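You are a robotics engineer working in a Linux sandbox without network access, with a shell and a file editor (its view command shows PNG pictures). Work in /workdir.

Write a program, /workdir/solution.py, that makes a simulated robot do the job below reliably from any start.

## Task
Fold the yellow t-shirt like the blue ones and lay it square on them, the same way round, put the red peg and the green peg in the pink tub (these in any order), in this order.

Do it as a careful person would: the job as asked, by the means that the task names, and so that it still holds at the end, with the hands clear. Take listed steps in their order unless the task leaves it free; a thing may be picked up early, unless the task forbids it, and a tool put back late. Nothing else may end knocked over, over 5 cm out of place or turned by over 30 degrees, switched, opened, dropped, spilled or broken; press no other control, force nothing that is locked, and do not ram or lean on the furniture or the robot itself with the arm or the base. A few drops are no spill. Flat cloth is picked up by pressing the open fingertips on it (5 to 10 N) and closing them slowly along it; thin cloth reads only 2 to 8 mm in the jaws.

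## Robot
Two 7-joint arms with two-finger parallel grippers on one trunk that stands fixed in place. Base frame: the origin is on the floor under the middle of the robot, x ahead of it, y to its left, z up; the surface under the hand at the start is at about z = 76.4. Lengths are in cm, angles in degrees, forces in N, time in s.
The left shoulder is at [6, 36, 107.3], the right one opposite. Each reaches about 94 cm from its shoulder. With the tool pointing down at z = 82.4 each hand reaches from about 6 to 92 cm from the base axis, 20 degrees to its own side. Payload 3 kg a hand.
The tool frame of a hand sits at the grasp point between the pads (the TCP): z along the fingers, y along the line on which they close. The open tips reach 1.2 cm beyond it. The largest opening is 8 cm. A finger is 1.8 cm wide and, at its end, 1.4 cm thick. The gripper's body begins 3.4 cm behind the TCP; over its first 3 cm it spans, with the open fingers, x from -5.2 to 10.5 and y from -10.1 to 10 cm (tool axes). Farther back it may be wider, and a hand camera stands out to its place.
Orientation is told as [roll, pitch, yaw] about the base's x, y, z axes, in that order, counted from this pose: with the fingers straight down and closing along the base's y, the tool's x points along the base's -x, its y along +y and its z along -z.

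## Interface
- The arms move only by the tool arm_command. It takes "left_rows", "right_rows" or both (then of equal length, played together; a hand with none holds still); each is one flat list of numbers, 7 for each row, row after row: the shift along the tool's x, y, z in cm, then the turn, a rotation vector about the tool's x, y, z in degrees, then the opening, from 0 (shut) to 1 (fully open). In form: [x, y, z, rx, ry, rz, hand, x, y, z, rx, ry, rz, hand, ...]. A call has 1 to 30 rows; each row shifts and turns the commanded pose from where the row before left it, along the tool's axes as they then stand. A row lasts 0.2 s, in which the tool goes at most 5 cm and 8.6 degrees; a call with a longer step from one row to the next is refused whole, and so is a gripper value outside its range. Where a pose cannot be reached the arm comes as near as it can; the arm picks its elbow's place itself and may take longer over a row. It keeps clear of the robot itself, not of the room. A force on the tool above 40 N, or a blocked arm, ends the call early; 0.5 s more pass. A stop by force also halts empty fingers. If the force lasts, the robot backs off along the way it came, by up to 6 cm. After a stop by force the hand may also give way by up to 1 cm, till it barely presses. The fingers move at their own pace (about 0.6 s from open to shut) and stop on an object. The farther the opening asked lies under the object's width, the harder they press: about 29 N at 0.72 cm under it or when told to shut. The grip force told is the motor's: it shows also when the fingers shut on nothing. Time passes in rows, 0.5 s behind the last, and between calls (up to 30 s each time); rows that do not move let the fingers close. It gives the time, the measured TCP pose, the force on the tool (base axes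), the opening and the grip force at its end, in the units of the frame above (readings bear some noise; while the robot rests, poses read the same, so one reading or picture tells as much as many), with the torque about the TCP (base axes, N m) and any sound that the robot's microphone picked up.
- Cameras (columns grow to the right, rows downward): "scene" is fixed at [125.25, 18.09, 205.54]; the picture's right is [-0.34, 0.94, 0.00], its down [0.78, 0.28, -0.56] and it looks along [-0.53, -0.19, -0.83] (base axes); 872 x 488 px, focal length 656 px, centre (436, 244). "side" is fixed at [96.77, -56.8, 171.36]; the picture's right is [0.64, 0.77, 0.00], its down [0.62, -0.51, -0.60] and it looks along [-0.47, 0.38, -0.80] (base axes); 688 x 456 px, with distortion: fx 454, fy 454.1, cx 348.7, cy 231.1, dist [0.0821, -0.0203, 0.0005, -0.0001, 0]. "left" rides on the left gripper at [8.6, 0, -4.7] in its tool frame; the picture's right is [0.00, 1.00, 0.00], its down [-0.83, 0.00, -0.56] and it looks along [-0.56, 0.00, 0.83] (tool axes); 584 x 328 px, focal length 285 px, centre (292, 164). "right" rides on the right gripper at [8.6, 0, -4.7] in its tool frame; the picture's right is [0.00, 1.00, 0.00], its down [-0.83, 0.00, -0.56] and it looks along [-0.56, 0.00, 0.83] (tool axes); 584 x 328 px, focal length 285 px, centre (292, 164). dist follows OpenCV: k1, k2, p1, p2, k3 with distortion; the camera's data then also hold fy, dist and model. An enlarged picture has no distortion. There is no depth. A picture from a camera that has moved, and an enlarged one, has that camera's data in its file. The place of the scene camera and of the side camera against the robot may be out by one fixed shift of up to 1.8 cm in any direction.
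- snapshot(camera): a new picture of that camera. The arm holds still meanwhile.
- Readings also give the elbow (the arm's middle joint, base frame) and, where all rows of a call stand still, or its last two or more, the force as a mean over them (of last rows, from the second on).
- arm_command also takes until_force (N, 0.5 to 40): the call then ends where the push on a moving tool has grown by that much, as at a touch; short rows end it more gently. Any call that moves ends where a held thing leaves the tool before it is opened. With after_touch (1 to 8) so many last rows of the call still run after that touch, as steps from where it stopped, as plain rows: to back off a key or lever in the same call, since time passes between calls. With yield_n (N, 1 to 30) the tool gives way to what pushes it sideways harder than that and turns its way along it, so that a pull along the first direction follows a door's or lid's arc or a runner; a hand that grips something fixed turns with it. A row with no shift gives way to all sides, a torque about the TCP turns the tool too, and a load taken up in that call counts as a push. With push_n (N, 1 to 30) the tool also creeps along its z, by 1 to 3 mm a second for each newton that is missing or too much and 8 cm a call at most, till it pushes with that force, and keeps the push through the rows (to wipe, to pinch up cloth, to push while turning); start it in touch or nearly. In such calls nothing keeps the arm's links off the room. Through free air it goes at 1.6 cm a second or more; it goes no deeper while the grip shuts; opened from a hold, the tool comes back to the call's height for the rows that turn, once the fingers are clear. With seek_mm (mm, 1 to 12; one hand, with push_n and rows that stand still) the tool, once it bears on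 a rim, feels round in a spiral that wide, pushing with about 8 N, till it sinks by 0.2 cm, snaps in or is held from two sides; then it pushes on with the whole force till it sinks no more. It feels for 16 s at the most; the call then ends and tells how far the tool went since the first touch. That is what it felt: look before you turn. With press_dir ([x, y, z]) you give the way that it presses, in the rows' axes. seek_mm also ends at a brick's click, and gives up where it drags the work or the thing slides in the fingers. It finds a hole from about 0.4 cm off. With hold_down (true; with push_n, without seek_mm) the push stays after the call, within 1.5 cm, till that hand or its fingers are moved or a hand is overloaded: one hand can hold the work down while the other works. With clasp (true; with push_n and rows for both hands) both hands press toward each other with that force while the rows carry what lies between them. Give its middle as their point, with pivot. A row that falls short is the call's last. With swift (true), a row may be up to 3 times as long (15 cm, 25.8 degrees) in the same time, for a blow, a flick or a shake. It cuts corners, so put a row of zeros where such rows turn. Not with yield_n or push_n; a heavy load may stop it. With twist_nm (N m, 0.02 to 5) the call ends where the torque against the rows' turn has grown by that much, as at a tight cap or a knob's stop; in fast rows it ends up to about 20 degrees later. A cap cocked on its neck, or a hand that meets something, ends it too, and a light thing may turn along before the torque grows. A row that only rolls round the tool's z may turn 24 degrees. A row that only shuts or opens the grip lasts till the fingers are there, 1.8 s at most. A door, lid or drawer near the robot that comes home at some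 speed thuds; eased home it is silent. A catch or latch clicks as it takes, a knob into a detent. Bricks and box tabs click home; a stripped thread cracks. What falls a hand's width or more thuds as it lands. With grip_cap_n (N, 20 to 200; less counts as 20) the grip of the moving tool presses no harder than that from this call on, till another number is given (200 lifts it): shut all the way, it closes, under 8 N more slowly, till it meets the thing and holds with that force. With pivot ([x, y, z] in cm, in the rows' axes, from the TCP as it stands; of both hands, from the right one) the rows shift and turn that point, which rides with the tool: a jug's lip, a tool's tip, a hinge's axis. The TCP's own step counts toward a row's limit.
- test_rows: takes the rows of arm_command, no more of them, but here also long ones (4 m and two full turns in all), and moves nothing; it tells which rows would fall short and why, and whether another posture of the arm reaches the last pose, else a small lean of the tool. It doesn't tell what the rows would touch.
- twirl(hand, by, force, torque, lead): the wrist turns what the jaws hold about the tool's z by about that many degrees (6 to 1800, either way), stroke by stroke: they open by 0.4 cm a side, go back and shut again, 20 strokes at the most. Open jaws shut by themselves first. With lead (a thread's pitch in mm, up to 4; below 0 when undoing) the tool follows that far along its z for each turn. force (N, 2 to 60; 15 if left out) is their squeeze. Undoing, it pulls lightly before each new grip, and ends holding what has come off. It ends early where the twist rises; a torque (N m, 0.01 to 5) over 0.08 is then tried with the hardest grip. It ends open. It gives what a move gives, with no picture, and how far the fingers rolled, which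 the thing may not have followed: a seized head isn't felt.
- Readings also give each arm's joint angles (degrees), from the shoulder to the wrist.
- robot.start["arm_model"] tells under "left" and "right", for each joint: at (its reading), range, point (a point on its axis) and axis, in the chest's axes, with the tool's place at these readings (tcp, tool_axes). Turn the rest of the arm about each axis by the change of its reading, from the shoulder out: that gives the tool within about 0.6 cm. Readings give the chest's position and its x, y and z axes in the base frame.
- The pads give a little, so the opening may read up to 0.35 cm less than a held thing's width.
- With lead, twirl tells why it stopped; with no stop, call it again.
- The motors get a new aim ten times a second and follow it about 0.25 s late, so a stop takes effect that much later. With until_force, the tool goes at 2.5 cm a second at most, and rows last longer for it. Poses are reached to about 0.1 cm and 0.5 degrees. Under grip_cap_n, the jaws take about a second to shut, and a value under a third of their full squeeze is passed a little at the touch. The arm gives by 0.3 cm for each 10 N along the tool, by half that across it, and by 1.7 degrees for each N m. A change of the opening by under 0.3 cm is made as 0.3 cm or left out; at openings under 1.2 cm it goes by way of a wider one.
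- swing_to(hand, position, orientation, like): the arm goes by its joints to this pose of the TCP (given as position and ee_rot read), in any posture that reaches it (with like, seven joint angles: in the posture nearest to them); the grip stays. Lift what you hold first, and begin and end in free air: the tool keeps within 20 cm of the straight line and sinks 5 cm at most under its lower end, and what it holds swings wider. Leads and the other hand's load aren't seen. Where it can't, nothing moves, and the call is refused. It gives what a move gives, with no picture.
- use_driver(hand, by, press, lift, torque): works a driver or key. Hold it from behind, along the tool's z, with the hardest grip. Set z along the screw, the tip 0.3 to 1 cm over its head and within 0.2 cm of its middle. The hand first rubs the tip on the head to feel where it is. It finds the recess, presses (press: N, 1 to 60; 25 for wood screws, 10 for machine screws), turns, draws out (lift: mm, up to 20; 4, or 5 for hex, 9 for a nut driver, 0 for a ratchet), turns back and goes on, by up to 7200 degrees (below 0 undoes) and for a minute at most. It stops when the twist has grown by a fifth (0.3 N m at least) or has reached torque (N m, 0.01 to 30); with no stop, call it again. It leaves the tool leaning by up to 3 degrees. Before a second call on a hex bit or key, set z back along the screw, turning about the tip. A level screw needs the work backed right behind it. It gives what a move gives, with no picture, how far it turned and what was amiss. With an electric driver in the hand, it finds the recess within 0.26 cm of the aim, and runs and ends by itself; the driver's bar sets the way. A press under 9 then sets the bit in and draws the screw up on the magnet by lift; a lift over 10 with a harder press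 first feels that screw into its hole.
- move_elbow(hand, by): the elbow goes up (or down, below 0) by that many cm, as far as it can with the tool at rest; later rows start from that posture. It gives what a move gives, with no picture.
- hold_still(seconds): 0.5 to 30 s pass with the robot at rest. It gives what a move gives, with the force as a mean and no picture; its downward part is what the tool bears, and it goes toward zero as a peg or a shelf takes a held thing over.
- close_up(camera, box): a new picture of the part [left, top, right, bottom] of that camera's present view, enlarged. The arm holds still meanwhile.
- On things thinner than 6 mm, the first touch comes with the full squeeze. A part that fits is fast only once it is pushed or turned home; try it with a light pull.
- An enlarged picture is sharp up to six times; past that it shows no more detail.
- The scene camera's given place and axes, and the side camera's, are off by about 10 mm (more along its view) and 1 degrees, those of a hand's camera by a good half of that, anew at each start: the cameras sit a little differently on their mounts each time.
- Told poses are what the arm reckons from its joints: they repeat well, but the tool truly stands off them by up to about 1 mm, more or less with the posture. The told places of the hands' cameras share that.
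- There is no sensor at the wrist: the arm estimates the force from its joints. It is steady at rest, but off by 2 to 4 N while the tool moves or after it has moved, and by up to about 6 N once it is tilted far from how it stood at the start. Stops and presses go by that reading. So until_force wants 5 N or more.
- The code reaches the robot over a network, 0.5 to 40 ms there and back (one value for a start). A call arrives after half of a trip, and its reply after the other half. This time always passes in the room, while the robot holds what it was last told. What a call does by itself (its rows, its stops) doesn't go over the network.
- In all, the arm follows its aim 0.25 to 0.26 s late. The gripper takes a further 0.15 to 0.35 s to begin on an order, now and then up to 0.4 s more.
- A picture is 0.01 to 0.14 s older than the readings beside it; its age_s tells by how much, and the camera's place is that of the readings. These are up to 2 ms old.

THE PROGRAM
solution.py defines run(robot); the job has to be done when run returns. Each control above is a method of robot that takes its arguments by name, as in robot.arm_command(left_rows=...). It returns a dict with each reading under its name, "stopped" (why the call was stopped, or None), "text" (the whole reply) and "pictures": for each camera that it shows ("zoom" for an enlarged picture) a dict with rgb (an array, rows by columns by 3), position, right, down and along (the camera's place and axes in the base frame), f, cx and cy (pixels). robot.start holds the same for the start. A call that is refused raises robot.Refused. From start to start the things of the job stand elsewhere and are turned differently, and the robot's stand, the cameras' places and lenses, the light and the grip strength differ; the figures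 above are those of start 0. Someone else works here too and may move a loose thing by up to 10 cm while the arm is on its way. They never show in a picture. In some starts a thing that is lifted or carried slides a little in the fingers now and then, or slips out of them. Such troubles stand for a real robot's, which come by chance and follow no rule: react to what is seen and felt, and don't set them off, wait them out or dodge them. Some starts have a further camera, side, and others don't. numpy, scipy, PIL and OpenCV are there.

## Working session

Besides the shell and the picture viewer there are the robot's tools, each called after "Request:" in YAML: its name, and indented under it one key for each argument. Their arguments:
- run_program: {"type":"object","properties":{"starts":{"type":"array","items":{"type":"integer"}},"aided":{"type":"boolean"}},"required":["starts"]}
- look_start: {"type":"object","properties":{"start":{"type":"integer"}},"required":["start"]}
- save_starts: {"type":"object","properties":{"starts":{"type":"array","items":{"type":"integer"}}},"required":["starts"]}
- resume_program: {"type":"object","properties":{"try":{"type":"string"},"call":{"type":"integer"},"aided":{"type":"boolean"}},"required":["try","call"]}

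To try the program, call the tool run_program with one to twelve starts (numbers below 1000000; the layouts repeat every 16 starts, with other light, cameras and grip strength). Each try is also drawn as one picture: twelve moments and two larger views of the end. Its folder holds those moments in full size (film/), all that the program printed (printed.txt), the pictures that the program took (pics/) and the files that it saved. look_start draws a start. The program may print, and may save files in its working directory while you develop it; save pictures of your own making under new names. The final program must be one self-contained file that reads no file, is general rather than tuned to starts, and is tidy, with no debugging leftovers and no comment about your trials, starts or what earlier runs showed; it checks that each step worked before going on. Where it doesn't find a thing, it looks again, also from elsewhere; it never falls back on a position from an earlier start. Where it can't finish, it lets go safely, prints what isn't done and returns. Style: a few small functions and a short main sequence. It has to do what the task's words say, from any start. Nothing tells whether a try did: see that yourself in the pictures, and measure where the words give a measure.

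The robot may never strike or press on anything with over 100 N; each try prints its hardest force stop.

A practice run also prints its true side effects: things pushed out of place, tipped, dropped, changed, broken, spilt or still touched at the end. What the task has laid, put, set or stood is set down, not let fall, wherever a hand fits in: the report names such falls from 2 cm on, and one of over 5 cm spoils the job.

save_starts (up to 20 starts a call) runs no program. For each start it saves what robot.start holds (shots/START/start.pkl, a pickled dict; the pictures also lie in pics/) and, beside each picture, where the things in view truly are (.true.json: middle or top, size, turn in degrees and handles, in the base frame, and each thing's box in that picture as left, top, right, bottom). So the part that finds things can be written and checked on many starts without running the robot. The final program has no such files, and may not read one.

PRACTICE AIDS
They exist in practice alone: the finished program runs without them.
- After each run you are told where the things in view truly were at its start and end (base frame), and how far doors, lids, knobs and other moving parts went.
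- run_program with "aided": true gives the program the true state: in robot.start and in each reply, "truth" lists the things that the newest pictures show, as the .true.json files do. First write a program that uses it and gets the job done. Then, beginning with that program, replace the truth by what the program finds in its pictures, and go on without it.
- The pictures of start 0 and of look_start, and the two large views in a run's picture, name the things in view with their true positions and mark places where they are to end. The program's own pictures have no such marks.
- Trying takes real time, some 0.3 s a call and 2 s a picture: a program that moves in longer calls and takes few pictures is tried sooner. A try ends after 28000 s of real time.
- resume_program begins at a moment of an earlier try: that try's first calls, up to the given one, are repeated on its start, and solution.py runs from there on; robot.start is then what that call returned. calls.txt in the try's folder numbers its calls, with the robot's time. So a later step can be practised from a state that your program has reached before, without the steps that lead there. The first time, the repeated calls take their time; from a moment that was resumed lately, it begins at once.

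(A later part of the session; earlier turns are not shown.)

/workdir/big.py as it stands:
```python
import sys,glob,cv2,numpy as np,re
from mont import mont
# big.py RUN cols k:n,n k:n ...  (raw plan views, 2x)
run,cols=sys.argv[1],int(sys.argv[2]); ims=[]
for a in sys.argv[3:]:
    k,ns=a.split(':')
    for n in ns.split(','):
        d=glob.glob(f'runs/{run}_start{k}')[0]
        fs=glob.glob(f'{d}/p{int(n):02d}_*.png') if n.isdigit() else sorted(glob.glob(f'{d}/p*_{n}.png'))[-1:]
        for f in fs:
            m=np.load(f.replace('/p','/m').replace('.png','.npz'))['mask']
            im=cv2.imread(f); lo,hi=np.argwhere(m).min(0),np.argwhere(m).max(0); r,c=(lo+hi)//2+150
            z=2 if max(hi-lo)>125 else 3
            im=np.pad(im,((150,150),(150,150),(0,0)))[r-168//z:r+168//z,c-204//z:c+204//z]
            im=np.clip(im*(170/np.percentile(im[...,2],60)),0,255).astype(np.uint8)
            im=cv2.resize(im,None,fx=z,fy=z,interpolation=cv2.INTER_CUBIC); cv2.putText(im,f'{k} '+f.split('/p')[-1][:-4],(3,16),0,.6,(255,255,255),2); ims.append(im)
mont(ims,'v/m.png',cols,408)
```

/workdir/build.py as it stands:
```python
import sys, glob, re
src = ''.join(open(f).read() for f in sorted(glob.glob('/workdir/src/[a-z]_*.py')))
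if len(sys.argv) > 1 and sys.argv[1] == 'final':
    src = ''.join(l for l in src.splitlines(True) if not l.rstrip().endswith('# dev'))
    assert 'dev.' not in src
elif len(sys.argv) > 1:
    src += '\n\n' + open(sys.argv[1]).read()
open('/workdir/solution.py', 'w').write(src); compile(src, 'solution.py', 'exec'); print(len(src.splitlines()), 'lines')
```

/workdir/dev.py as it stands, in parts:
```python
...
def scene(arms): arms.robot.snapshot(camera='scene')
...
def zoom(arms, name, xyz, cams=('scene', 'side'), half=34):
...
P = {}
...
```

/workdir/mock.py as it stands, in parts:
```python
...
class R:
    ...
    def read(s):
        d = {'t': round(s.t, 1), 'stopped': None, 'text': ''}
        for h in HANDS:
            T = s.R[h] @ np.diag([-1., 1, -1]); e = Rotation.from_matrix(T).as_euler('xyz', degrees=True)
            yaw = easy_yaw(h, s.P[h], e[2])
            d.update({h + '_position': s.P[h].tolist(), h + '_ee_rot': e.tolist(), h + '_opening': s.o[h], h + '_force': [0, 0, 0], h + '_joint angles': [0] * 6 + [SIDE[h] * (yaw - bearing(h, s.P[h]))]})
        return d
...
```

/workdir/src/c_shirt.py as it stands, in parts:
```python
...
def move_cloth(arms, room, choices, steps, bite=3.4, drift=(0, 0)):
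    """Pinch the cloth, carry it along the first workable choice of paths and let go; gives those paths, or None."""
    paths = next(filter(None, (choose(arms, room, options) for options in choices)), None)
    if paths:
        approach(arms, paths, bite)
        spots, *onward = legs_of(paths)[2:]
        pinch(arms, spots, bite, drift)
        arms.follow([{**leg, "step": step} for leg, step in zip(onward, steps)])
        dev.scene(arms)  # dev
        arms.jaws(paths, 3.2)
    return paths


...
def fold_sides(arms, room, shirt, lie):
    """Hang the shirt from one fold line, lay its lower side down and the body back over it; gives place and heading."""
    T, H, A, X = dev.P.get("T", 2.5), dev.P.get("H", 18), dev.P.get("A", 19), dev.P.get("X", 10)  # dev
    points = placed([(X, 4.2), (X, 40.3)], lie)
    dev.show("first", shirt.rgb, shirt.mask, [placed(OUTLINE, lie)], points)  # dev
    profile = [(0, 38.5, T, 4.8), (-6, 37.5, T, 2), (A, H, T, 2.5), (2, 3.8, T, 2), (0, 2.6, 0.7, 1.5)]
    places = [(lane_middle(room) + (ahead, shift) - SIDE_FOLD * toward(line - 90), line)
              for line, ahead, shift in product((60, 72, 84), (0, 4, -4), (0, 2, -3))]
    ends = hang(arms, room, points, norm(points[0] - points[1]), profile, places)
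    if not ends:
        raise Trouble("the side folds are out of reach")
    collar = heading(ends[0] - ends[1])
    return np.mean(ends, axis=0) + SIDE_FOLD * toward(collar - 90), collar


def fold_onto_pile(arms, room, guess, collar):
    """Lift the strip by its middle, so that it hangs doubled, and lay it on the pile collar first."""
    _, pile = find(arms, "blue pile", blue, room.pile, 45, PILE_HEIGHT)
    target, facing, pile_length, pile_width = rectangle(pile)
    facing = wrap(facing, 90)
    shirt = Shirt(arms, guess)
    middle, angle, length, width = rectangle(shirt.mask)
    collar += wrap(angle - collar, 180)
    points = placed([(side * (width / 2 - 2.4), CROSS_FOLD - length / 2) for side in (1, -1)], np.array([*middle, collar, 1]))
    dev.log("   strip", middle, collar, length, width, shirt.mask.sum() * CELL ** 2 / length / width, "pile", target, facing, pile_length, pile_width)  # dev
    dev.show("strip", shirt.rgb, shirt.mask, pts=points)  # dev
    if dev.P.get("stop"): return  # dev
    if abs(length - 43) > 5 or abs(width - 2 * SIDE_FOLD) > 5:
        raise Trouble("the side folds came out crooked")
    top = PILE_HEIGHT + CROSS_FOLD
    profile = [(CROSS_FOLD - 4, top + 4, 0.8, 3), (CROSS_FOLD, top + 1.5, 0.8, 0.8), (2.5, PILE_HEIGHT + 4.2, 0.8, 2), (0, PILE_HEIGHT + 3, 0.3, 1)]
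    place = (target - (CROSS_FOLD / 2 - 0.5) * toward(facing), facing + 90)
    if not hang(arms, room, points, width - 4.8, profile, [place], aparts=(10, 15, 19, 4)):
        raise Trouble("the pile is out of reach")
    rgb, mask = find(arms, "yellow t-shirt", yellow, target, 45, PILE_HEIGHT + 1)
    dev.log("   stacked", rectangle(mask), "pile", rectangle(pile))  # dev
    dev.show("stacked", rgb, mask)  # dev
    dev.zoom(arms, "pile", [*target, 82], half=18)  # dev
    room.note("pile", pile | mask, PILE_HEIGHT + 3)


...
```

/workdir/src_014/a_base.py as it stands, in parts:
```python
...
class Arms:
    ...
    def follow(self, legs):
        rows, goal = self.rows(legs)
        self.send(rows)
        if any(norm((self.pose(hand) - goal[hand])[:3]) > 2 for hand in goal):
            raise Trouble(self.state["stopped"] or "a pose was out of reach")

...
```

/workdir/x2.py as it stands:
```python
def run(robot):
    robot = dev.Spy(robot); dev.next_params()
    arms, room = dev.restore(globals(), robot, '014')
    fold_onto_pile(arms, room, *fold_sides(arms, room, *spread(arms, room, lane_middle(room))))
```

Request:
run_program:
  starts: [0,1,3,7,9,11,12,13]

```text
start 0: the program ran to its end; ended at 8 s after 50 calls; force stops 0; side effects: none; picture: runs/018_start0/film.png
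truly, at the start (base frame, cm): yellow t-shirt middle [55.1, -58.7, 78.6], its own corners (two of the hem, then the upper outer ends) [[49.8, -60.3, 76.7], [55.6, -58.1, 76.6], [57.5, -65.2, 76.5], [52.3, -46.7, 76.6]], the middle of its top edge [60.1, -55.8, 76.6], 22% lying open; red peg middle [75.8, 27.3, 78.0], turned 8.0 degrees; pink tub top [73.7, 36.3, 77.6], turned -69.0 degrees; green peg middle [73.8, 19.5, 78.0], turned -11.0 degrees; folded blue t-shirt middle [54.6, 28.5, 80.3], turned -81.0 degrees; washing board middle [62.0, 29.0, 76.8], turned -82.0 degrees; folded blue t-shirt middle [54.8, 28.3, 78.2], turned -84.0 degrees; right tool box catch middle [78.8, -47.7, 89.6], turned to 0.0 degrees (shut 0.0, open 100.0); peg tub middle [73.7, 36.3, 79.2], turned -69.0 degrees
truly, at the end (base frame, cm): yellow t-shirt middle [55.1, -58.7, 78.6], its own corners (two of the hem, then the upper outer ends) [[49.8, -60.3, 76.7], [55.6, -58.1, 76.6], [57.5, -65.2, 76.5], [52.3, -46.7, 76.6]], the middle of its top edge [60.1, -55.8, 76.6], 22% lying open; red peg middle [75.8, 27.3, 78.0], turned 8.0 degrees; pink tub top [73.7, 36.3, 77.6], turned -69.0 degrees; green peg middle [73.8, 19.5, 78.0], turned -11.0 degrees; folded blue t-shirt middle [54.6, 28.5, 80.3], turned -81.0 degrees; folded blue t-shirt middle [54.8, 28.3, 78.2], turned -84.0 degrees
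truly, parts that move: right tool box catch turns from 0 (shut) to 100 (open) degrees: 0 at the start, 0 to 0 on the way, 0 at the end

start 1: the program ran to its end; ended at 8 s after 55 calls; force stops 0; side effects: none; picture: runs/018_start1/film.png
truly, at the start (base frame, cm): yellow t-shirt middle [41.2, -52.5, 78.6], its own corners (two of the hem, then the upper outer ends) [[36.4, -55.3, 76.7], [41.5, -51.9, 76.6], [45.1, -58.3, 76.5], [35.6, -41.5, 76.6]], the middle of its top edge [45.4, -48.5, 76.6], 22% lying open; red peg middle [67.5, 37.1, 78.0], turned -156.0 degrees; pink tub top [64.0, 47.0, 77.6], turned -79.0 degrees; green peg middle [64.9, 27.5, 77.8], turned -86.0 degrees; right tool box catch middle [68.8, -37.7, 89.6], turned to 0.0 degrees (shut 0.0, open 100.0); folded blue t-shirt middle [44.6, 37.5, 80.3], turned -77.0 degrees; peg tub middle [64.0, 47.0, 79.2], turned -79.0 degrees; washing board middle [52.0, 38.5, 76.8], turned -79.0 degrees; folded blue t-shirt middle [44.8, 37.3, 78.2], turned -80.0 degrees; tool box lid middle [80.0, -48.7, 93.0], turned to -0.0 degrees (shut 0.0, open 105.0); left tool box catch middle [91.2, -37.7, 89.6], turned to 0.0 degrees (shut 0.0, open 100.0); spray bottle trigger middle [101.7, -26.6, 98.9], turned to -0.0 degrees (shut 0.0, open 20.0); tool box middle [80.0, -49.0, 82.5], turned 180.0 degrees
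truly, at the end (base frame, cm): yellow t-shirt middle [41.2, -52.5, 78.6], its own corners (two of the hem, then the upper outer ends) [[36.4, -55.3, 76.7], [41.5, -51.9, 76.6], [45.1, -58.3, 76.5], [35.6, -41.5, 76.6]], the middle of its top edge [45.4, -48.5, 76.6], 22% lying open; red peg middle [67.5, 37.1, 78.0], turned -156.0 degrees; pink tub top [64.0, 47.0, 77.6], turned -79.0 degrees; green peg middle [64.9, 27.5, 77.8], turned -86.0 degrees; folded blue t-shirt middle [44.6, 37.5, 80.3], turned -77.0 degrees; folded blue t-shirt middle [44.8, 37.3, 78.2], turned -80.0 degrees; washing board middle [52.0, 38.5, 76.8], turned -79.0 degrees; right tool box catch middle [68.8, -37.7, 89.6], turned to 0.0 degrees (shut 0.0, open 100.0); peg tub middle [64.0, 47.0, 79.2], turned -79.0 degrees
truly, parts that move: right tool box catch turns from 0 (shut) to 100 (open) degrees: 0 at the start, 0 to 0 on the way, 0 at the end; tool box lid turns from 0 (shut) to 105 (open) degrees: -0 at the start, -0 to -0 on the way, -0 at the end; left tool box catch turns from 0 (shut) to 100 (open) degrees: 0 at the start, 0 to 0 on the way, 0 at the end; spray bottle trigger turns from 0 (shut) to 20 (open) degrees: -0 at the start, -0 to -0 on the way, -0 at the end

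start 3: the program ran to its end; ended at 8 s after 55 calls; force stops 0; side effects: none; picture: runs/018_start3/film.png
truly, at the start (base frame, cm): yellow t-shirt middle [46.5, -57.2, 78.6], its own corners (two of the hem, then the upper outer ends) [[41.5, -59.7, 76.7], [46.9, -56.6, 76.6], [49.9, -63.3, 76.5], [41.8, -45.9, 76.6]], the middle of its top edge [51.0, -53.6, 76.6], 22% lying open; red peg middle [70.5, 26.5, 78.0], turned 0.0 degrees; pink tub top [70.5, 36.0, 77.6], turned -90.0 degrees; green peg middle [70.5, 21.5, 78.0], turned 0.0 degrees; folded blue t-shirt middle [49.6, 30.5, 80.3], turned -89.0 degrees; folded blue t-shirt middle [49.5, 29.7, 78.2], turned -91.0 degrees; washing board middle [57.0, 30.0, 76.8], turned -90.0 degrees; right tool box catch middle [73.8, -42.7, 89.6], turned to 0.0 degrees (shut 0.0, open 100.0); peg tub middle [70.5, 36.0, 79.2], turned -90.0 degrees
truly, at the end (base frame, cm): yellow t-shirt middle [46.5, -57.2, 78.6], its own corners (two of the hem, then the upper outer ends) [[41.5, -59.7, 76.7], [46.9, -56.6, 76.6], [49.9, -63.3, 76.5], [41.8, -45.9, 76.6]], the middle of its top edge [51.0, -53.6, 76.6], 22% lying open; red peg middle [70.5, 26.5, 78.0], turned 0.0 degrees; pink tub top [70.5, 36.0, 77.6], turned -90.0 degrees; green peg middle [70.5, 21.5, 78.0], turned 0.0 degrees; folded blue t-shirt middle [49.6, 30.5, 80.3], turned -89.0 degrees; folded blue t-shirt middle [49.5, 29.7, 78.2], turned -91.0 degrees; right tool box catch middle [73.8, -42.7, 89.6], turned to 0.0 degrees (shut 0.0, open 100.0)
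truly, parts that move: right tool box catch turns from 0 (shut) to 100 (open) degrees: 0 at the start, 0 to 0 on the way, 0 at the end

start 7: the program ran to its end; ended at 7 s after 32 calls; force stops 0; side effects: none; picture: runs/018_start7/film.png
truly, at the start (base frame, cm): yellow t-shirt middle [40.6, -86.6, 78.6], its own corners (two of the hem, then the upper outer ends) [[35.1, -87.7, 76.7], [41.2, -86.2, 76.6], [42.3, -93.4, 76.5], [39.2, -74.4, 76.6]], the middle of its top edge [45.9, -84.3, 76.6], 22% lying open; red peg middle [60.5, -3.5, 78.0], turned 0.0 degrees; pink tub top [60.5, 6.0, 77.6], turned -90.0 degrees; green peg middle [62.7, -11.1, 78.0], turned 56.0 degrees; folded blue t-shirt middle [39.6, 0.5, 80.3], turned -89.0 degrees; folded blue t-shirt middle [39.5, -0.3, 78.2], turned -91.0 degrees; washing board middle [47.0, 0.0, 76.8], turned -90.0 degrees; peg tub middle [60.5, 6.0, 79.2], turned -90.0 degrees; right tool box catch middle [63.8, -72.7, 89.6], turned to 0.0 degrees (shut 0.0, open 100.0)
truly, at the end (base frame, cm): yellow t-shirt middle [40.6, -86.6, 78.6], its own corners (two of the hem, then the upper outer ends) [[35.1, -87.7, 76.7], [41.2, -86.2, 76.6], [42.3, -93.4, 76.5], [39.2, -74.4, 76.6]], the middle of its top edge [45.9, -84.3, 76.6], 22% lying open; red peg middle [60.5, -3.5, 78.0], turned 0.0 degrees; pink tub top [60.5, 6.0, 77.6], turned -90.0 degrees; green peg middle [62.7, -11.1, 78.0], turned 56.0 degrees; right tool box catch middle [63.8, -72.7, 89.6], turned to 0.0 degrees (shut 0.0, open 100.0)
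truly, parts that move: right tool box catch turns from 0 (shut) to 100 (open) degrees: 0 at the start, 0 to 0 on the way, 0 at the end

start 9: the program ran to its end; ended at 7 s after 55 calls; force stops 0; side effects: none; picture: runs/018_start9/film.png
truly, at the start (base frame, cm): yellow t-shirt middle [37.5, -42.7, 78.6], its own corners (two of the hem, then the upper outer ends) [[32.0, -43.2, 76.7], [38.1, -42.3, 76.6], [38.4, -49.7, 76.5], [37.3, -30.4, 76.6]], the middle of its top edge [43.0, -41.0, 76.6], 22% lying open; red peg middle [62.2, 35.0, 78.0], turned 179.0 degrees; pink tub top [60.5, 46.0, 77.6], turned -90.0 degrees; green peg middle [55.8, 30.2, 78.0], turned 102.0 degrees; right tool box catch middle [63.8, -32.7, 89.6], turned to 0.0 degrees (shut 0.0, open 100.0); peg tub middle [60.5, 46.0, 79.2], turned -90.0 degrees; washing board middle [47.0, 40.0, 76.8], turned -90.0 degrees; folded blue t-shirt middle [39.6, 40.5, 80.3], turned -89.0 degrees; folded blue t-shirt middle [39.5, 39.7, 78.2], turned -91.0 degrees; tool box lid middle [75.0, -43.7, 93.0], turned to -0.0 degrees (shut 0.0, open 105.0); left tool box catch middle [86.2, -32.7, 89.6], turned to 0.0 degrees (shut 0.0, open 100.0); tool box middle [75.0, -44.0, 82.5], turned 180.0 degrees; spray bottle trigger middle [96.7, -21.6, 98.9], turned to -0.0 degrees (shut 0.0, open 20.0)
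truly, at the end (base frame, cm): yellow t-shirt middle [37.5, -42.7, 78.6], its own corners (two of the hem, then the upper outer ends) [[32.0, -43.2, 76.7], [38.1, -42.3, 76.6], [38.4, -49.7, 76.5], [37.3, -30.4, 76.6]], the middle of its top edge [43.0, -41.0, 76.6], 22% lying open; red peg middle [62.2, 35.0, 78.0], turned 179.0 degrees; pink tub top [60.5, 46.0, 77.6], turned -90.0 degrees; green peg middle [55.8, 30.2, 78.0], turned 102.0 degrees; folded blue t-shirt middle [39.6, 40.5, 80.3], turned -89.0 degrees; folded blue t-shirt middle [39.5, 39.7, 78.2], turned -91.0 degrees; washing board middle [47.0, 40.0, 76.8], turned -90.0 degrees; right tool box catch middle [63.8, -32.7, 89.6], turned to 0.0 degrees (shut 0.0, open 100.0); peg tub middle [60.5, 46.0, 79.2], turned -90.0 degrees; tool box lid middle [75.0, -43.7, 93.0], turned to -0.0 degrees (shut 0.0, open 105.0)
truly, parts that move: right tool box catch turns from 0 (shut) to 100 (open) degrees: 0 at the start, 0 to 0 on the way, 0 at the end; tool box lid turns from 0 (shut) to 105 (open) degrees: -0 at the start, -0 to -0 on the way, -0 at the end; left tool box catch turns from 0 (shut) to 100 (open) degrees: 0 at the start, 0 to 0 on the way, 0 at the end; spray bottle trigger turns from 0 (shut) to 20 (open) degrees: -0 at the start, -0 to -0 on the way, -0 at the end

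start 11: the program ran to its end; ended at 7 s after 55 calls; force stops 0; side effects: none; picture: runs/018_start11/film.png
truly, at the start (base frame, cm): yellow t-shirt middle [51.4, -46.3, 78.6], its own corners (two of the hem, then the upper outer ends) [[47.2, -50.0, 76.7], [51.6, -45.7, 76.6], [56.3, -51.3, 76.5], [43.8, -36.6, 76.6]], the middle of its top edge [54.7, -41.7, 76.6], 22% lying open; red peg middle [75.1, 32.8, 78.0], turned -4.0 degrees; pink tub top [75.8, 42.3, 77.6], turned -94.0 degrees; green peg middle [74.7, 23.4, 77.8], turned -79.0 degrees; folded blue t-shirt middle [54.6, 38.2, 80.3], turned -93.0 degrees; right tool box catch middle [78.8, -37.7, 89.6], turned to 0.0 degrees (shut 0.0, open 100.0); folded blue t-shirt middle [54.4, 37.1, 78.2], turned -95.0 degrees; washing board middle [61.9, 37.2, 76.8], turned -94.0 degrees; peg tub middle [75.8, 42.3, 79.2], turned -94.0 degrees; tool box lid middle [90.0, -48.7, 93.0], turned to -0.0 degrees (shut 0.0, open 105.0)
truly, at the end (base frame, cm): yellow t-shirt middle [51.4, -46.3, 78.6], its own corners (two of the hem, then the upper outer ends) [[47.2, -50.0, 76.7], [51.6, -45.7, 76.6], [56.3, -51.3, 76.5], [43.8, -36.6, 76.6]], the middle of its top edge [54.7, -41.7, 76.6], 22% lying open; red peg middle [75.1, 32.8, 78.0], turned -4.0 degrees; pink tub top [75.8, 42.3, 77.6], turned -94.0 degrees; green peg middle [74.7, 23.4, 77.8], turned -79.0 degrees; folded blue t-shirt middle [54.6, 38.2, 80.3], turned -93.0 degrees; folded blue t-shirt middle [54.4, 37.1, 78.2], turned -95.0 degrees
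truly, parts that move: right tool box catch turns from 0 (shut) to 100 (open) degrees: 0 at the start, 0 to 0 on the way, 0 at the end; tool box lid turns from 0 (shut) to 105 (open) degrees: -0 at the start, -0 to -0 on the way, -0 at the end

start 12: the program ran to its end; ended at 7 s after 42 calls; force stops 0; side effects: none; picture: runs/018_start12/film.png
truly, at the start (base frame, cm): yellow t-shirt middle [54.5, -49.9, 78.6], its own corners (two of the hem, then the upper outer ends) [[49.3, -51.9, 76.7], [54.9, -49.4, 76.6], [57.3, -56.4, 76.5], [50.9, -38.2, 76.6]], the middle of its top edge [59.3, -46.8, 76.6], 22% lying open; red peg middle [80.5, 26.5, 78.0], turned 0.0 degrees; pink tub top [80.5, 36.0, 77.6], turned -90.0 degrees; green peg middle [79.2, 18.7, 78.0], turned -63.0 degrees; folded blue t-shirt middle [59.6, 30.5, 80.3], turned -89.0 degrees; folded blue t-shirt middle [59.5, 29.6, 78.2], turned -91.0 degrees; washing board middle [67.0, 30.0, 76.8], turned -90.0 degrees; right tool box catch middle [83.8, -42.7, 89.6], turned to 0.0 degrees (shut 0.0, open 100.0); peg tub middle [80.5, 36.0, 79.2], turned -90.0 degrees
truly, at the end (base frame, cm): yellow t-shirt middle [54.5, -49.9, 78.6], its own corners (two of the hem, then the upper outer ends) [[49.3, -51.9, 76.7], [54.9, -49.4, 76.6], [57.3, -56.4, 76.5], [50.9, -38.2, 76.6]], the middle of its top edge [59.3, -46.8, 76.6], 22% lying open; red peg middle [80.5, 26.5, 78.0], turned 0.0 degrees; pink tub top [80.5, 36.0, 77.6], turned -90.0 degrees; green peg middle [79.2, 18.7, 78.0], turned -63.0 degrees; folded blue t-shirt middle [59.6, 30.5, 80.3], turned -89.0 degrees
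truly, parts that move: right tool box catch turns from 0 (shut) to 100 (open) degrees: 0 at the start, 0 to 0 on the way, 0 at the end

start 13: the program ran to its end; ended at 8 s after 43 calls; force stops 0; side effects: none; picture: runs/018_start13/film.png
truly, at the start (base frame, cm): yellow t-shirt middle [35.6, -77.7, 78.6], its own corners (two of the hem, then the upper outer ends) [[30.4, -79.7, 76.7], [36.1, -77.2, 76.6], [38.4, -84.1, 76.5], [32.0, -66.0, 76.6]], the middle of its top edge [40.4, -74.6, 76.6], 22% lying open; red peg middle [60.3, 5.6, 78.0], turned -2.0 degrees; pink tub top [61.9, 14.9, 77.6], turned -174.0 degrees; green peg middle [56.7, -2.1, 78.0], turned -3.0 degrees; folded blue t-shirt middle [39.5, 10.4, 80.3], turned -91.0 degrees; folded blue t-shirt middle [39.4, 9.4, 78.2], turned -93.0 degrees; washing board middle [46.9, 9.6, 76.8], turned -92.0 degrees; peg tub middle [61.9, 14.9, 79.2], turned -174.0 degrees; right tool box catch middle [63.8, -62.7, 89.6], turned to 0.0 degrees (shut 0.0, open 100.0)
truly, at the end (base frame, cm): yellow t-shirt middle [35.6, -77.7, 78.6], its own corners (two of the hem, then the upper outer ends) [[30.4, -79.7, 76.7], [36.1, -77.2, 76.6], [38.4, -84.1, 76.5], [32.0, -66.0, 76.6]], the middle of its top edge [40.4, -74.6, 76.6], 22% lying open; red peg middle [60.3, 5.6, 78.0], turned -2.0 degrees; pink tub top [61.9, 14.9, 77.6], turned -174.0 degrees; green peg middle [56.7, -2.1, 78.0], turned -3.0 degrees; right tool box catch middle [63.8, -62.7, 89.6], turned to 0.0 degrees (shut 0.0, open 100.0)
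truly, parts that move: right tool box catch turns from 0 (shut) to 100 (open) degrees: 0 at the start, 0 to 0 on the way, 0 at the end
```

```bash
cd /workdir; for k in 9 1 11 12 0 13 7; do echo "== $k"; grep -v "^#" runs/018_start$k/log.txt | sed "s/the arm would meet the other arm/MEET/g; s/joint \([0-9]\) at its end/J\1/g" | cut -c1-170 | awk '/^sign/{printf "\n%s |",$0; next}{printf "%s |",$0}' | tr -s ' '; echo; done
```

```text
== 9

sign 1 off 10 U-fold at [0, 4, -4] | ahead 0 pile [(19, 19), (19, 28)] | ahead 5 pile [(19, 19), (19, 28)] |
sign 1 off 30 U-fold at [0, 4, -4] | ahead 0 pile [(12, 12), (19, 19), (19, 28)] | ahead 5 pile [(12, 12), (19, 19), (19, 28)] |
sign 1 off 45 U-fold at [0, 4, -4] | ahead 0 pile [(12, 12), (19, 19), (19, 28)] | ahead 5 pile [(12, 12), (19, 19), (19, 28)] |
sign -1 off 10 U-fold at [0, 4, -4] | ahead 0 pile [(12, 12), (19, 19), (19, 28)] | ahead 5 pile [(12, 12), (19, 19), (19, 28)] |
sign -1 off 30 U-fold at [0, 4, -4] | ahead 0 pile [(12, 12), (19, 19), (19, 28)] | ahead 5 pile [(12, 12), (19, 19), (19, 28)] |
sign -1 off 45 U-fold at [0, 4, -4] | ahead 0 pile [(12, 12), (19, 19), (19, 28)] | ahead 5 pile [(12, 12), (19, 19), (19, 28)] |
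== 1

sign 1 off 10 U-fold at [0, 4, -4] | ahead 0 pile [(19, 19), (19, 28)] | ahead 5 pile [(19, 19), (19, 28)] |
sign 1 off 30 U-fold at [0, 4, -4] | ahead 0 pile [(12, 12), (19, 19), (19, 28)] | ahead 5 pile [(12, 12), (19, 19), (19, 28)] |
sign 1 off 45 U-fold at [0, 4, -4] | ahead 0 pile [(12, 12), (19, 19), (19, 28)] | ahead 5 pile [(12, 12), (19, 19), (19, 28)] |
sign -1 off 10 U-fold at [0, 4, -4] | ahead 0 pile [(12, 12), (19, 19), (19, 28)] | ahead 5 pile [(12, 12), (19, 19), (19, 28)] |
sign -1 off 30 U-fold at [0, 4, -4] | ahead 0 pile [(12, 12), (19, 19), (19, 28)] | ahead 5 pile [(12, 12), (19, 19), (19, 28)] |
sign -1 off 45 U-fold at [0, 4, -4] | ahead 0 pile [(12, 12), (19, 19), (19, 28)] | ahead 5 pile [(12, 12), (19, 19), (19, 28)] |
== 11

sign 1 off 10 U-fold at [0, 4, -4] | ahead 0 pile [(19, 19), (19, 28)] | ahead 5 pile [] [('left', 'row 4: MEET'), ('right', 'row 5: MEET')] |
sign 1 off 30 U-fold at [0, 4, -4] | ahead 0 pile [(12, 12), (19, 19), (19, 28)] | ahead 5 pile [(12, 12), (19, 19), (19, 28)] |
sign 1 off 45 U-fold at [0, 4, -4] | ahead 0 pile [(12, 12), (19, 19), (19, 28)] | ahead 5 pile [(12, 12), (19, 19), (19, 28)] |
sign -1 off 10 U-fold at [0, 4, -4] | ahead 0 pile [(12, 12), (19, 19), (19, 28)] | ahead 5 pile [] [('left', 'row 3: MEET'), ('left', 'row 5: MEET')] |
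sign -1 off 30 U-fold at [0, 4, -4] | ahead 0 pile [(12, 12), (19, 19), (19, 28)] | ahead 5 pile [(12, 12), (19, 19), (19, 28)] |
sign -1 off 45 U-fold at [0, 4, -4] | ahead 0 pile [(12, 12), (19, 19), (19, 28)] | ahead 5 pile [(12, 12), (19, 19), (19, 28)] |
== 12

sign 1 off 10 U-fold at [0, 4, -4] | ahead 0 pile [(19, 28)] [('left', 'row 6: MEET'), ('right', 'row 7: J1 ')] | ahead 5 pile [] [('left', 'row 3: MEET'), ('left', 'row 6: MEET'), ('right', 'row 4: MEET')] |
sign 1 off 30 U-fold at [0, 4, -4] | ahead 0 pile [(19, 19), (19, 28)] | ahead 5 pile [(12, 12), (19, 19), (19, 28)] |
sign 1 off 45 U-fold at [0, -4] | ahead 0 pile [(12, 12), (19, 19), (19, 28)] | ahead 5 pile [(12, 12), (19, 19), (19, 28)] |
sign -1 off 10 U-fold at [0, 4, -4] | ahead 0 pile [] 1, 72, 5.3, [74.0, -9.0])"]] no plan [0, 1] [["('l', 1, -91, 73, 5.7, [74.0, -9.0])"]] no plan [0, 1] [["('l', 1, -91, 73, 5.7, [74.0, -9.0])"] | ahead 5 pile [] 3, 76, 5.3, [79.0, -9.0])"]] no plan [0, 1] [["('l', 1, -93, 78, 5.7, [79.0, -9.0])"]] no plan [0, 1] [["('l', 1, -93, 78, 5.7, [79.0, -9.0])"] |
sign -1 off 30 U-fold at [0, 4, -4] | ahead 0 pile [(19, 19), (19, 28)] | ahead 5 pile [] 4, 74, 5.3, [78.0, -7.0])"]] no plan [0, 1] [["('l', 1, -74, 76, 5.7, [78.0, -7.0])"]] no plan [0, 1] [["('l', 1, -74, 76, 5.7, [78.0, -7.0])"] |
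sign -1 off 45 U-fold at [0, 4, -4] | ahead 0 pile [(12, 12), (19, 19), (19, 28)] | ahead 5 pile [] 0, 73, 5.3, [77.0, -5.0])"]] no plan [0, 1] [["('l', 1, -60, 74, 5.7, [77.0, -5.0])"]] no plan [0, 1] [["('l', 1, -60, 74, 5.7, [77.0, -5.0])"] |
== 0

sign 1 off 10 U-fold at [0, 4, -4] | ahead 0 pile [(19, 28)] [('left', 'row 6: MEET')] | ahead 5 pile [(19, 28)] [('left', 'row 6: MEET'), ('right', 'row 7: J1 ')] |
sign 1 off 30 U-fold at [0, 4, -4] | ahead 0 pile [(19, 19), (19, 28)] | ahead 5 pile [(19, 19), (19, 28)] |
sign 1 off 45 U-fold at [0, 4, -4] | ahead 0 pile [(12, 12), (19, 19), (19, 28)] | ahead 5 pile [(12, 12), (19, 19), (19, 28)] |
sign -1 off 10 U-fold at [0, 4, -4] | ahead 0 pile [(12, 12), (19, 19), (19, 28)] | ahead 5 pile [] 72, 5.3, [74.0, -10.0])"]] no plan [0, 1] [["('l', 1, -91, 74, 5.7, [74.0, -10.0])"]] no plan [0, 1] [["('l', 1, -91, 74, 5.7, [74.0, -10.0])"] |
sign -1 off 30 U-fold at [0, 4, -4] | ahead 0 pile [(12, 12), (19, 19), (19, 28)] | ahead 5 pile [] [('left', 'row 3: MEET')] |
sign -1 off 45 U-fold at [0, 4, -4] | ahead 0 pile [(12, 12), (19, 19), (19, 28)] | ahead 5 pile [(19, 19), (19, 28)] |
== 13

sign 1 off 10 U-fold at [0, 4, -4] | ahead 0 pile [(19, 19), (19, 28)] | ahead 5 pile [(19, 28)] [('left', 'row 6: MEET')] |
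sign 1 off 30 U-fold at [0, 4, -4] | ahead 0 pile [(19, 19), (19, 28)] | ahead 5 pile [(19, 19), (19, 28)] |
sign 1 off 45 U-fold at [0, 4, -4] | ahead 0 pile [(12, 12), (19, 19), (19, 28)] | ahead 5 pile [(12, 12), (19, 19), (19, 28)] |
sign -1 off 10 U-fold at [0, 4, -4] | ahead 0 pile [] 72, 4.3, [56.0, -28.0])"]] no plan [0, 1] [["('l', 1, -73, 73, 5.7, [56.0, -28.0])"]] no plan [0, 1] [["('l', 1, -73, 73, 5.7, [56.0, -28.0])"] | ahead 5 pile [] 75, 5.3, [61.0, -28.0])"]] no plan [0, 1] [["('l', 1, -76, 76, 5.7, [61.0, -28.0])"]] no plan [0, 1] [["('l', 1, -76, 76, 5.7, [61.0, -28.0])"] |
sign -1 off 30 U-fold at [0, 4, -4] | ahead 0 pile [(19, 19), (19, 28)] | ahead 5 pile [] 73, 5.3, [60.0, -25.0])"]] no plan [0, 1] [["('l', 1, -56, 73, 5.7, [60.0, -25.0])"]] no plan [0, 1] [["('l', 1, -56, 73, 5.7, [60.0, -25.0])"] |
sign -1 off 45 U-fold at [0, 4, -4] | ahead 0 pile [(19, 19), (19, 28)] | ahead 5 pile [] , 0.2, [59.0, -23.0])"]] no plan [0, 1] [["('l', 1, -42, 72, -1.1, [59.0, -23.0])"]] no plan [0, 1] [["('l', 1, -42, 72, -1.1, [59.0, -23.0])"] |
== 7

sign 1 off 10 U-fold at [0, 4, -4] | ahead 0 pile [(19, 19), (19, 28)] | ahead 5 pile [] 69, 0.2, [47.0, -36.0])"]] no plan [0, 1] [["('l', 1, 95, 68, -0.4, [46.0, -36.0])"]] no plan [0, 1] [["('l', 1, 95, 68, -0.4, [46.0, -36.0])"] |
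sign 1 off 30 U-fold at [0, 4, -4] | ahead 0 pile [(19, 19), (19, 28)] | ahead 5 pile [(19, 19), (19, 28)] |
sign 1 off 45 U-fold at [-4] | ahead 0 pile [(19, 19), (19, 28)] | ahead 5 pile [(19, 19), (19, 28)] |
sign -1 off 10 U-fold at [0, 4, -4] | ahead 0 pile [] 78, 5.3, [56.0, -36.0])"]] no plan [0, 1] [["('l', 1, -70, 79, 5.7, [56.0, -36.0])"]] no plan [0, 1] [["('l', 1, -70, 79, 5.7, [56.0, -36.0])"] | ahead 5 pile [] 81, 5.3, [61.0, -36.0])"]] no plan [0, 1] [["('l', 1, -72, 82, 5.7, [61.0, -36.0])"]] no plan [0, 1] [["('l', 1, -72, 82, 5.7, [61.0, -36.0])"] |
sign -1 off 30 U-fold at [0, 4, -4] | ahead 0 pile [] 76, 5.3, [55.0, -33.0])"]] no plan [0, 1] [["('l', 1, -50, 77, 5.7, [55.0, -33.0])"]] no plan [0, 1] [["('l', 1, -50, 77, 5.7, [55.0, -33.0])"] | ahead 5 pile [] 79, 5.3, [60.0, -33.0])"]] no plan [0, 1] [["('l', 1, -53, 80, 5.7, [60.0, -33.0])"]] no plan [0, 1] [["('l', 1, -53, 80, 5.7, [60.0, -33.0])"] |
sign -1 off 45 U-fold at [0, 4, -4] | ahead 0 pile [] , 0.2, [54.0, -31.0])"]] no plan [0, 1] [["('l', 1, -36, 74, -1.1, [54.0, -31.0])"]] no plan [0, 1] [["('l', 1, -36, 74, -1.1, [54.0, -31.0])"] | ahead 5 pile [] , 0.2, [59.0, -31.0])"]] no plan [0, 1] [["('l', 1, -38, 78, -1.1, [59.0, -31.0])"]] no plan [0, 1] [["('l', 1, -38, 78, -1.1, [59.0, -31.0])"] |
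```

```bash
cd /workdir; python3 - <<'E'
f='src/c_shirt.py'; s=open(f).read()
s=s.replace('''T, H, A, X = dev.P.get("T", 2.5), dev.P.get("H", 18), dev.P.get("A", 19), dev.P.get("X", 10)  # dev''','''T, S, X = dev.P.get("T", 2.5), dev.P.get("S", 5.5), dev.P.get("X", 9.7)  # dev''')
s=s.replace("profile = [(0, 38.5, T, 4.8), (-6, 37.5, T, 2), (A, H, T, 2.5), (2, 3.8, T, 2), (0, 2.6, 0.7, 1.5)]","profile = [(S, 38.5, T, 4.8), (S - 6, 37.5, T, 2), (S + 17, 19.5, T, 2.5), (2, 3.8, T, 2), (0, 2.6, 0.7, 1.5)]")
s=s.replace("[place], aparts=(10, 15, 19, 4))","[place], lift=top + 2, aparts=((19, 19), (19, 28), (12, 20)))")
s=s.replace('''        arms.follow([{**leg, "step": step} for leg, step in zip(onward, steps)])
        dev.scene(arms)  # dev
''','''        if dev.P.get("watch"): onward, steps = dev.watch(arms, onward, steps)  # dev
        arms.follow([{**leg, "step": step} for leg, step in zip(onward, steps)])
        dev.scene(arms)  # dev
''')
s=s.replace('''    if dev.P.get("stop"): return  # dev
''','''    if dev.P.get("stop"): return  # dev
    dev.P["watch"] = dev.P.get("watch2")  # dev
''')
open(f,'w').write(s)
open('dev.py','a').write('''def watch(arms, onward, steps):
    done = 0
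    for k in P['watch']:
        arms.follow([{**leg, 'step': step} for leg, step in zip(onward[done:k], steps[done:k])]); done = k
        zoom(arms, f'leg{k}', np.mean([p[:3] for p in onward[k - 1].values()], 0) - (0, 0, 8), half=24)
    return onward[done:], steps[done:]
''')
E
echo '[{"watch2":[1,6,7]}]' > queue.json; python3 build.py x2.py; ls runs/014_start9/pics | head -5
```

```text
903 lines
000_left.json
000_left.png
000_right.json
000_right.png
000_scene.json
```

Request:
resume_program:
  try: "014_start9"
  call: 72

```text
start 9: the program ran to its end; ended at 272 s after 36 calls; force stops 0; side effects: none; picture: runs/019_start9/film.png
truly, at the start (base frame, cm): yellow t-shirt middle [37.5, -42.7, 78.6], its own corners (two of the hem, then the upper outer ends) [[32.0, -43.2, 76.7], [38.1, -42.3, 76.6], [38.4, -49.7, 76.5], [37.3, -30.4, 76.6]], the middle of its top edge [43.0, -41.0, 76.6], 22% lying open; red peg middle [62.2, 35.0, 78.0], turned 179.0 degrees; pink tub top [60.5, 46.0, 77.6], turned -90.0 degrees; green peg middle [55.8, 30.2, 78.0], turned 102.0 degrees; right tool box catch middle [63.8, -32.7, 89.6], turned to 0.0 degrees (shut 0.0, open 100.0); peg tub middle [60.5, 46.0, 79.2], turned -90.0 degrees; washing board middle [47.0, 40.0, 76.8], turned -90.0 degrees; folded blue t-shirt middle [39.6, 40.5, 80.3], turned -89.0 degrees; folded blue t-shirt middle [39.5, 39.7, 78.2], turned -91.0 degrees; tool box lid middle [75.0, -43.7, 93.0], turned to -0.0 degrees (shut 0.0, open 105.0); left tool box catch middle [86.2, -32.7, 89.6], turned to 0.0 degrees (shut 0.0, open 100.0); tool box middle [75.0, -44.0, 82.5], turned 180.0 degrees; spray bottle trigger middle [96.7, -21.6, 98.9], turned to -0.0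 degrees (shut 0.0, open 20.0)
truly, at the end (base frame, cm): yellow t-shirt middle [38.4, 40.7, 82.6], its own corners (two of the hem, then the upper outer ends) [[47.0, 49.4, 78.8], [46.9, 33.5, 83.3], [42.4, 39.9, 81.8], [46.1, 47.4, 82.0]], the middle of its top edge [49.2, 37.1, 82.2], 31% lying open; red peg middle [62.2, 35.0, 78.0], turned 179.0 degrees; pink tub top [60.5, 46.0, 77.6], turned -90.0 degrees; green peg middle [55.8, 30.2, 78.0], turned 102.0 degrees; folded blue t-shirt middle [39.6, 40.5, 80.3], turned -89.0 degrees; folded blue t-shirt middle [39.5, 39.7, 78.2], turned -91.0 degrees; washing board middle [47.0, 40.0, 76.8], turned -90.0 degrees; right tool box catch middle [63.8, -32.7, 89.6], turned to 0.0 degrees (shut 0.0, open 100.0); peg tub middle [60.5, 46.0, 79.2], turned -90.0 degrees; tool box lid middle [75.0, -43.7, 93.0], turned to -0.0 degrees (shut 0.0, open 105.0)
truly, parts that move: right tool box catch turns from 0 (shut) to 100 (open) degrees: 0 at the start, 0 to 0 on the way, 0 at the end; tool box lid turns from 0 (shut) to 105 (open) degrees: -0 at the start, -0 to -0 on the way, -0 at the end; left tool box catch turns from 0 (shut) to 100 (open) degrees: 0 at the start, 0 to 0 on the way, 0 at the end; spray bottle trigger turns from 0 (shut) to 20 (open) degrees: -0 at the start, -0 to -0 on the way, -0 at the end
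```

```bash
cd /workdir; grep -v "close_up\|snapshot" runs/019_start9/log.txt | cut -c1-230 | tail -22; ls runs/019_start9; cat mont.py; python3 big.py 019 2 9:strip,stacked; cp v/m.png v/a.png; python3 mont.py 4 400 runs/019_start9/z*.png
```

```text
#4 t=206.1 real 16 l17: [53.9 18.6 79. ] [  0.  -0. -91.] F[-1.1  0.   0.9] o3.43 r17: [ 53.4 -17.4  79. ] [ 0. -0. 89.] F[-0.7 -0.9  0.5] o3.38  
#5 t=222.4 real 118 l17: [53.9 18.6 77.9] [  0.  -0. -91.] F[0.9 0.5 8.3] o0.38 r17: [ 53.5 -17.4  77.9] [-0.  0. 89.] F[-1.  -0.7  8. ] o0.38 {'push_n': 8} 
#6 t=228.9 real 162 l30: [66.  12.1 91.8] [   0.    0. -120.] F[-1.4 -2.4  0.7] o0.35 r30: [ 46.8 -21.3  92. ] [ 0.  0. 60.] F[1.2 0.1 1.3] o0.35  
#7 t=231.8 real 182 l12: [50.1 20.3 78.7] [   0.    0. -120.] F[ 0.  -0.1  0.4] o0.35 r12: [ 31.7 -11.6  78.8] [ 0.  0. 60.] F[ 0.2 -3.1  2. ] o0.35  
#9 t=233.7 real 195 l1: [50.1 20.4 78.6] [   0.    0. -120.] F[-0.6  0.2  0.1] o3.16 r1: [ 31.7 -11.6  78.8] [ 0.  0. 60.] F[ 0.2 -2.9  1.4] o3.16  
#10 t=237.0 real 203 l13: [ 37.1  39.8 113.2] [  -0.   29. -173.] F[ 0.7  0.7 -0.5] o7.97 r13: [ 36.  -50.  112.4] [ 0. -0. 70.] F[-0.6 -0.3  0.9] o7.97  
#12 t=241.6 real 208 l16: [ 36.   50.  112.5] [  0.   0. -70.] F[ 0.5 -0.5  0. ] o7.97 r16: [ 43.6  -0.3 126. ] [   0.   29. -180.] F[ 0.4 -0.3  1.3] o7.97  
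   strip [48.3  1.4] 58.62699127197265 44.158023834228516 19.23134422302246 0.9087770839970297 pile [39.6 40.5] 0.0 21.5 17.75
   [d02_strip]
#14 test left hand would fall short: row 11 (row 11: the arm would meet the other arm; short by 1.3 cm and 0.0 degrees; another posture of the arm reaches the last pose)
#15 test left hand would fall short: row 12 (row 12: the arm would meet the other arm; short by 1.0 cm and 0.0 degrees; another posture of the arm reaches the last pose)
   plan (1, 0) [('l', [42.0, 5.0, 78.0, -31.0, 16.0, -10.0], [29.0, 48.0, 84.0, -90.0, -0.0, -28.0]), ('r', [54.0, -3.0, 78.0, 149.0, -16.0, 10.0], [29.0, 33.0, 84.0, 90.0, 0.0, 19.0])]
#17 t=246.0 real 231 l15: [41.8  5.  79.1] [ -0. -19. -31.] F[-0.2  0.9 -0.5] o3.4 r15: [54.5 -2.5 78.8] [ -0. -19. 148.] F[ 1.1 -1.1  0.8] o3.4  
#18 t=253.3 real 288 l17: [42.2  4.8 78.2] [  0. -19. -31.] F[-0.3  0.5  7.1] o0.22 r17: [54.4 -2.2 78.2] [ -0. -19. 149.] F[1.1 0.3 7.6] o0.65 {'push_n': 8} 
#19 t=255.6 real 331 l6: [ 42.2   5.  105.3] [ -0. -28. -32.] F[ 1.1  0.1 -0.8] o0.22 r6: [ 54.2  -2.4 105.2] [  0. -19. 148.] F[ 0.2 -1.6  0.7] o0.51  
#24 t=260.0 real 388 l19: [ 51.2  48.1 105.2] [  0. -28. -90.] F[-0.8 -0.1  0.2] o0.22 r19: [ 51.1  32.9 105.3] [ -2. -23.  91.] F[ 0.  -1.5  0.4] o0.46  
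#27 t=264.3 real 445 l14: [31.3 48.2 85.6] [ -0. -28. -90.] F[-1.  -1.1  0.6] o0.22 r14: [31.6 32.9 85.5] [ -0. -19.  90.] F[ 0.7 -1.5  0.8] o0.46  
#30 t=265.5 real 458 l3: [29.  47.9 84.4] [ -0. -28. -90.] F[-0.4 -0.7  0.2] o0.22 r3: [29.  33.2 84.5] [  0. -19.  90.] F[ 2.5 -1.3  2.5] o0.46  
#32 t=266.6 real 470 l1: [29.  47.9 84.4] [ -0. -28. -90.] F[-0.4 -0.4  0.4] o3.21 r1: [28.9 33.2 84.5] [  0. -19.  90.] F[ 1.5 -1.2  1.4] o3.24  
#33 t=271.9 real 489 l20: [ 36.9  40.  113.1] [   0.   29. -173.] F[ 0.6  1.4 -0.5] o7.99 r20: [ 36.2 -50.  112.3] [ 0. -0. 70.] F[-0.2  0.7  0.6] o7.99  
   stacked (array([38.7, 41.1]), -86.53177070617676, 23.22299575805664, 22.920522689819336) pile (array([39.6, 40.5]), 0.0, 21.5, 17.75)
   [d09_stacked]
calls.txt
d01_first.png
d02_strip.png
d09_stacked.png
film
film.png
log.txt
m01_first.npz
m02_strip.npz
m09_stacked.npz
p01_first.png
p02_strip.png
p09_stacked.png
pics
printed.txt
solution.py
z03_leg1_scene.png
z04_leg1_side.png
z05_leg6_scene.png
z06_leg6_side.png
z07_leg7_scene.png
z08_leg7_side.png
z10_pile_scene.png
z11_pile_side.png
import cv2, sys, numpy as np
def mont(files, out, cols=2, w=None, label=True):
    ims=[cv2.imread(f) if isinstance(f,str) else f for f in files]
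    w=w or max(i.shape[1] for i in ims)
    ims=[cv2.resize(i,(w,int(i.shape[0]*w/i.shape[1])),interpolation=cv2.INTER_AREA if i.shape[1]>w else cv2.INTER_CUBIC) for i in ims]
    if label:
        for i,f in zip(ims,files):
            if isinstance(f,str): cv2.putText(i,f.split('/')[-1][:-4],(3,14),0,.5,(255,255,255),1,cv2.LINE_AA)
    rows=[]
    for k in range(0,len(ims),cols):
        r=ims[k:k+cols]; h=max(i.shape[0] for i in r)
        row=np.zeros((h,w*cols,3),np.uint8)
        for j,i in enumerate(r): row[:i.shape[0],j*w:(j+1)*w]=i
        rows.append(row)
    cv2.imwrite(out,np.vstack(rows))
if __name__=='__main__':
    mont(sys.argv[3:],'/workdir/v/m.png',int(sys.argv[1]),int(sys.argv[2]))
```

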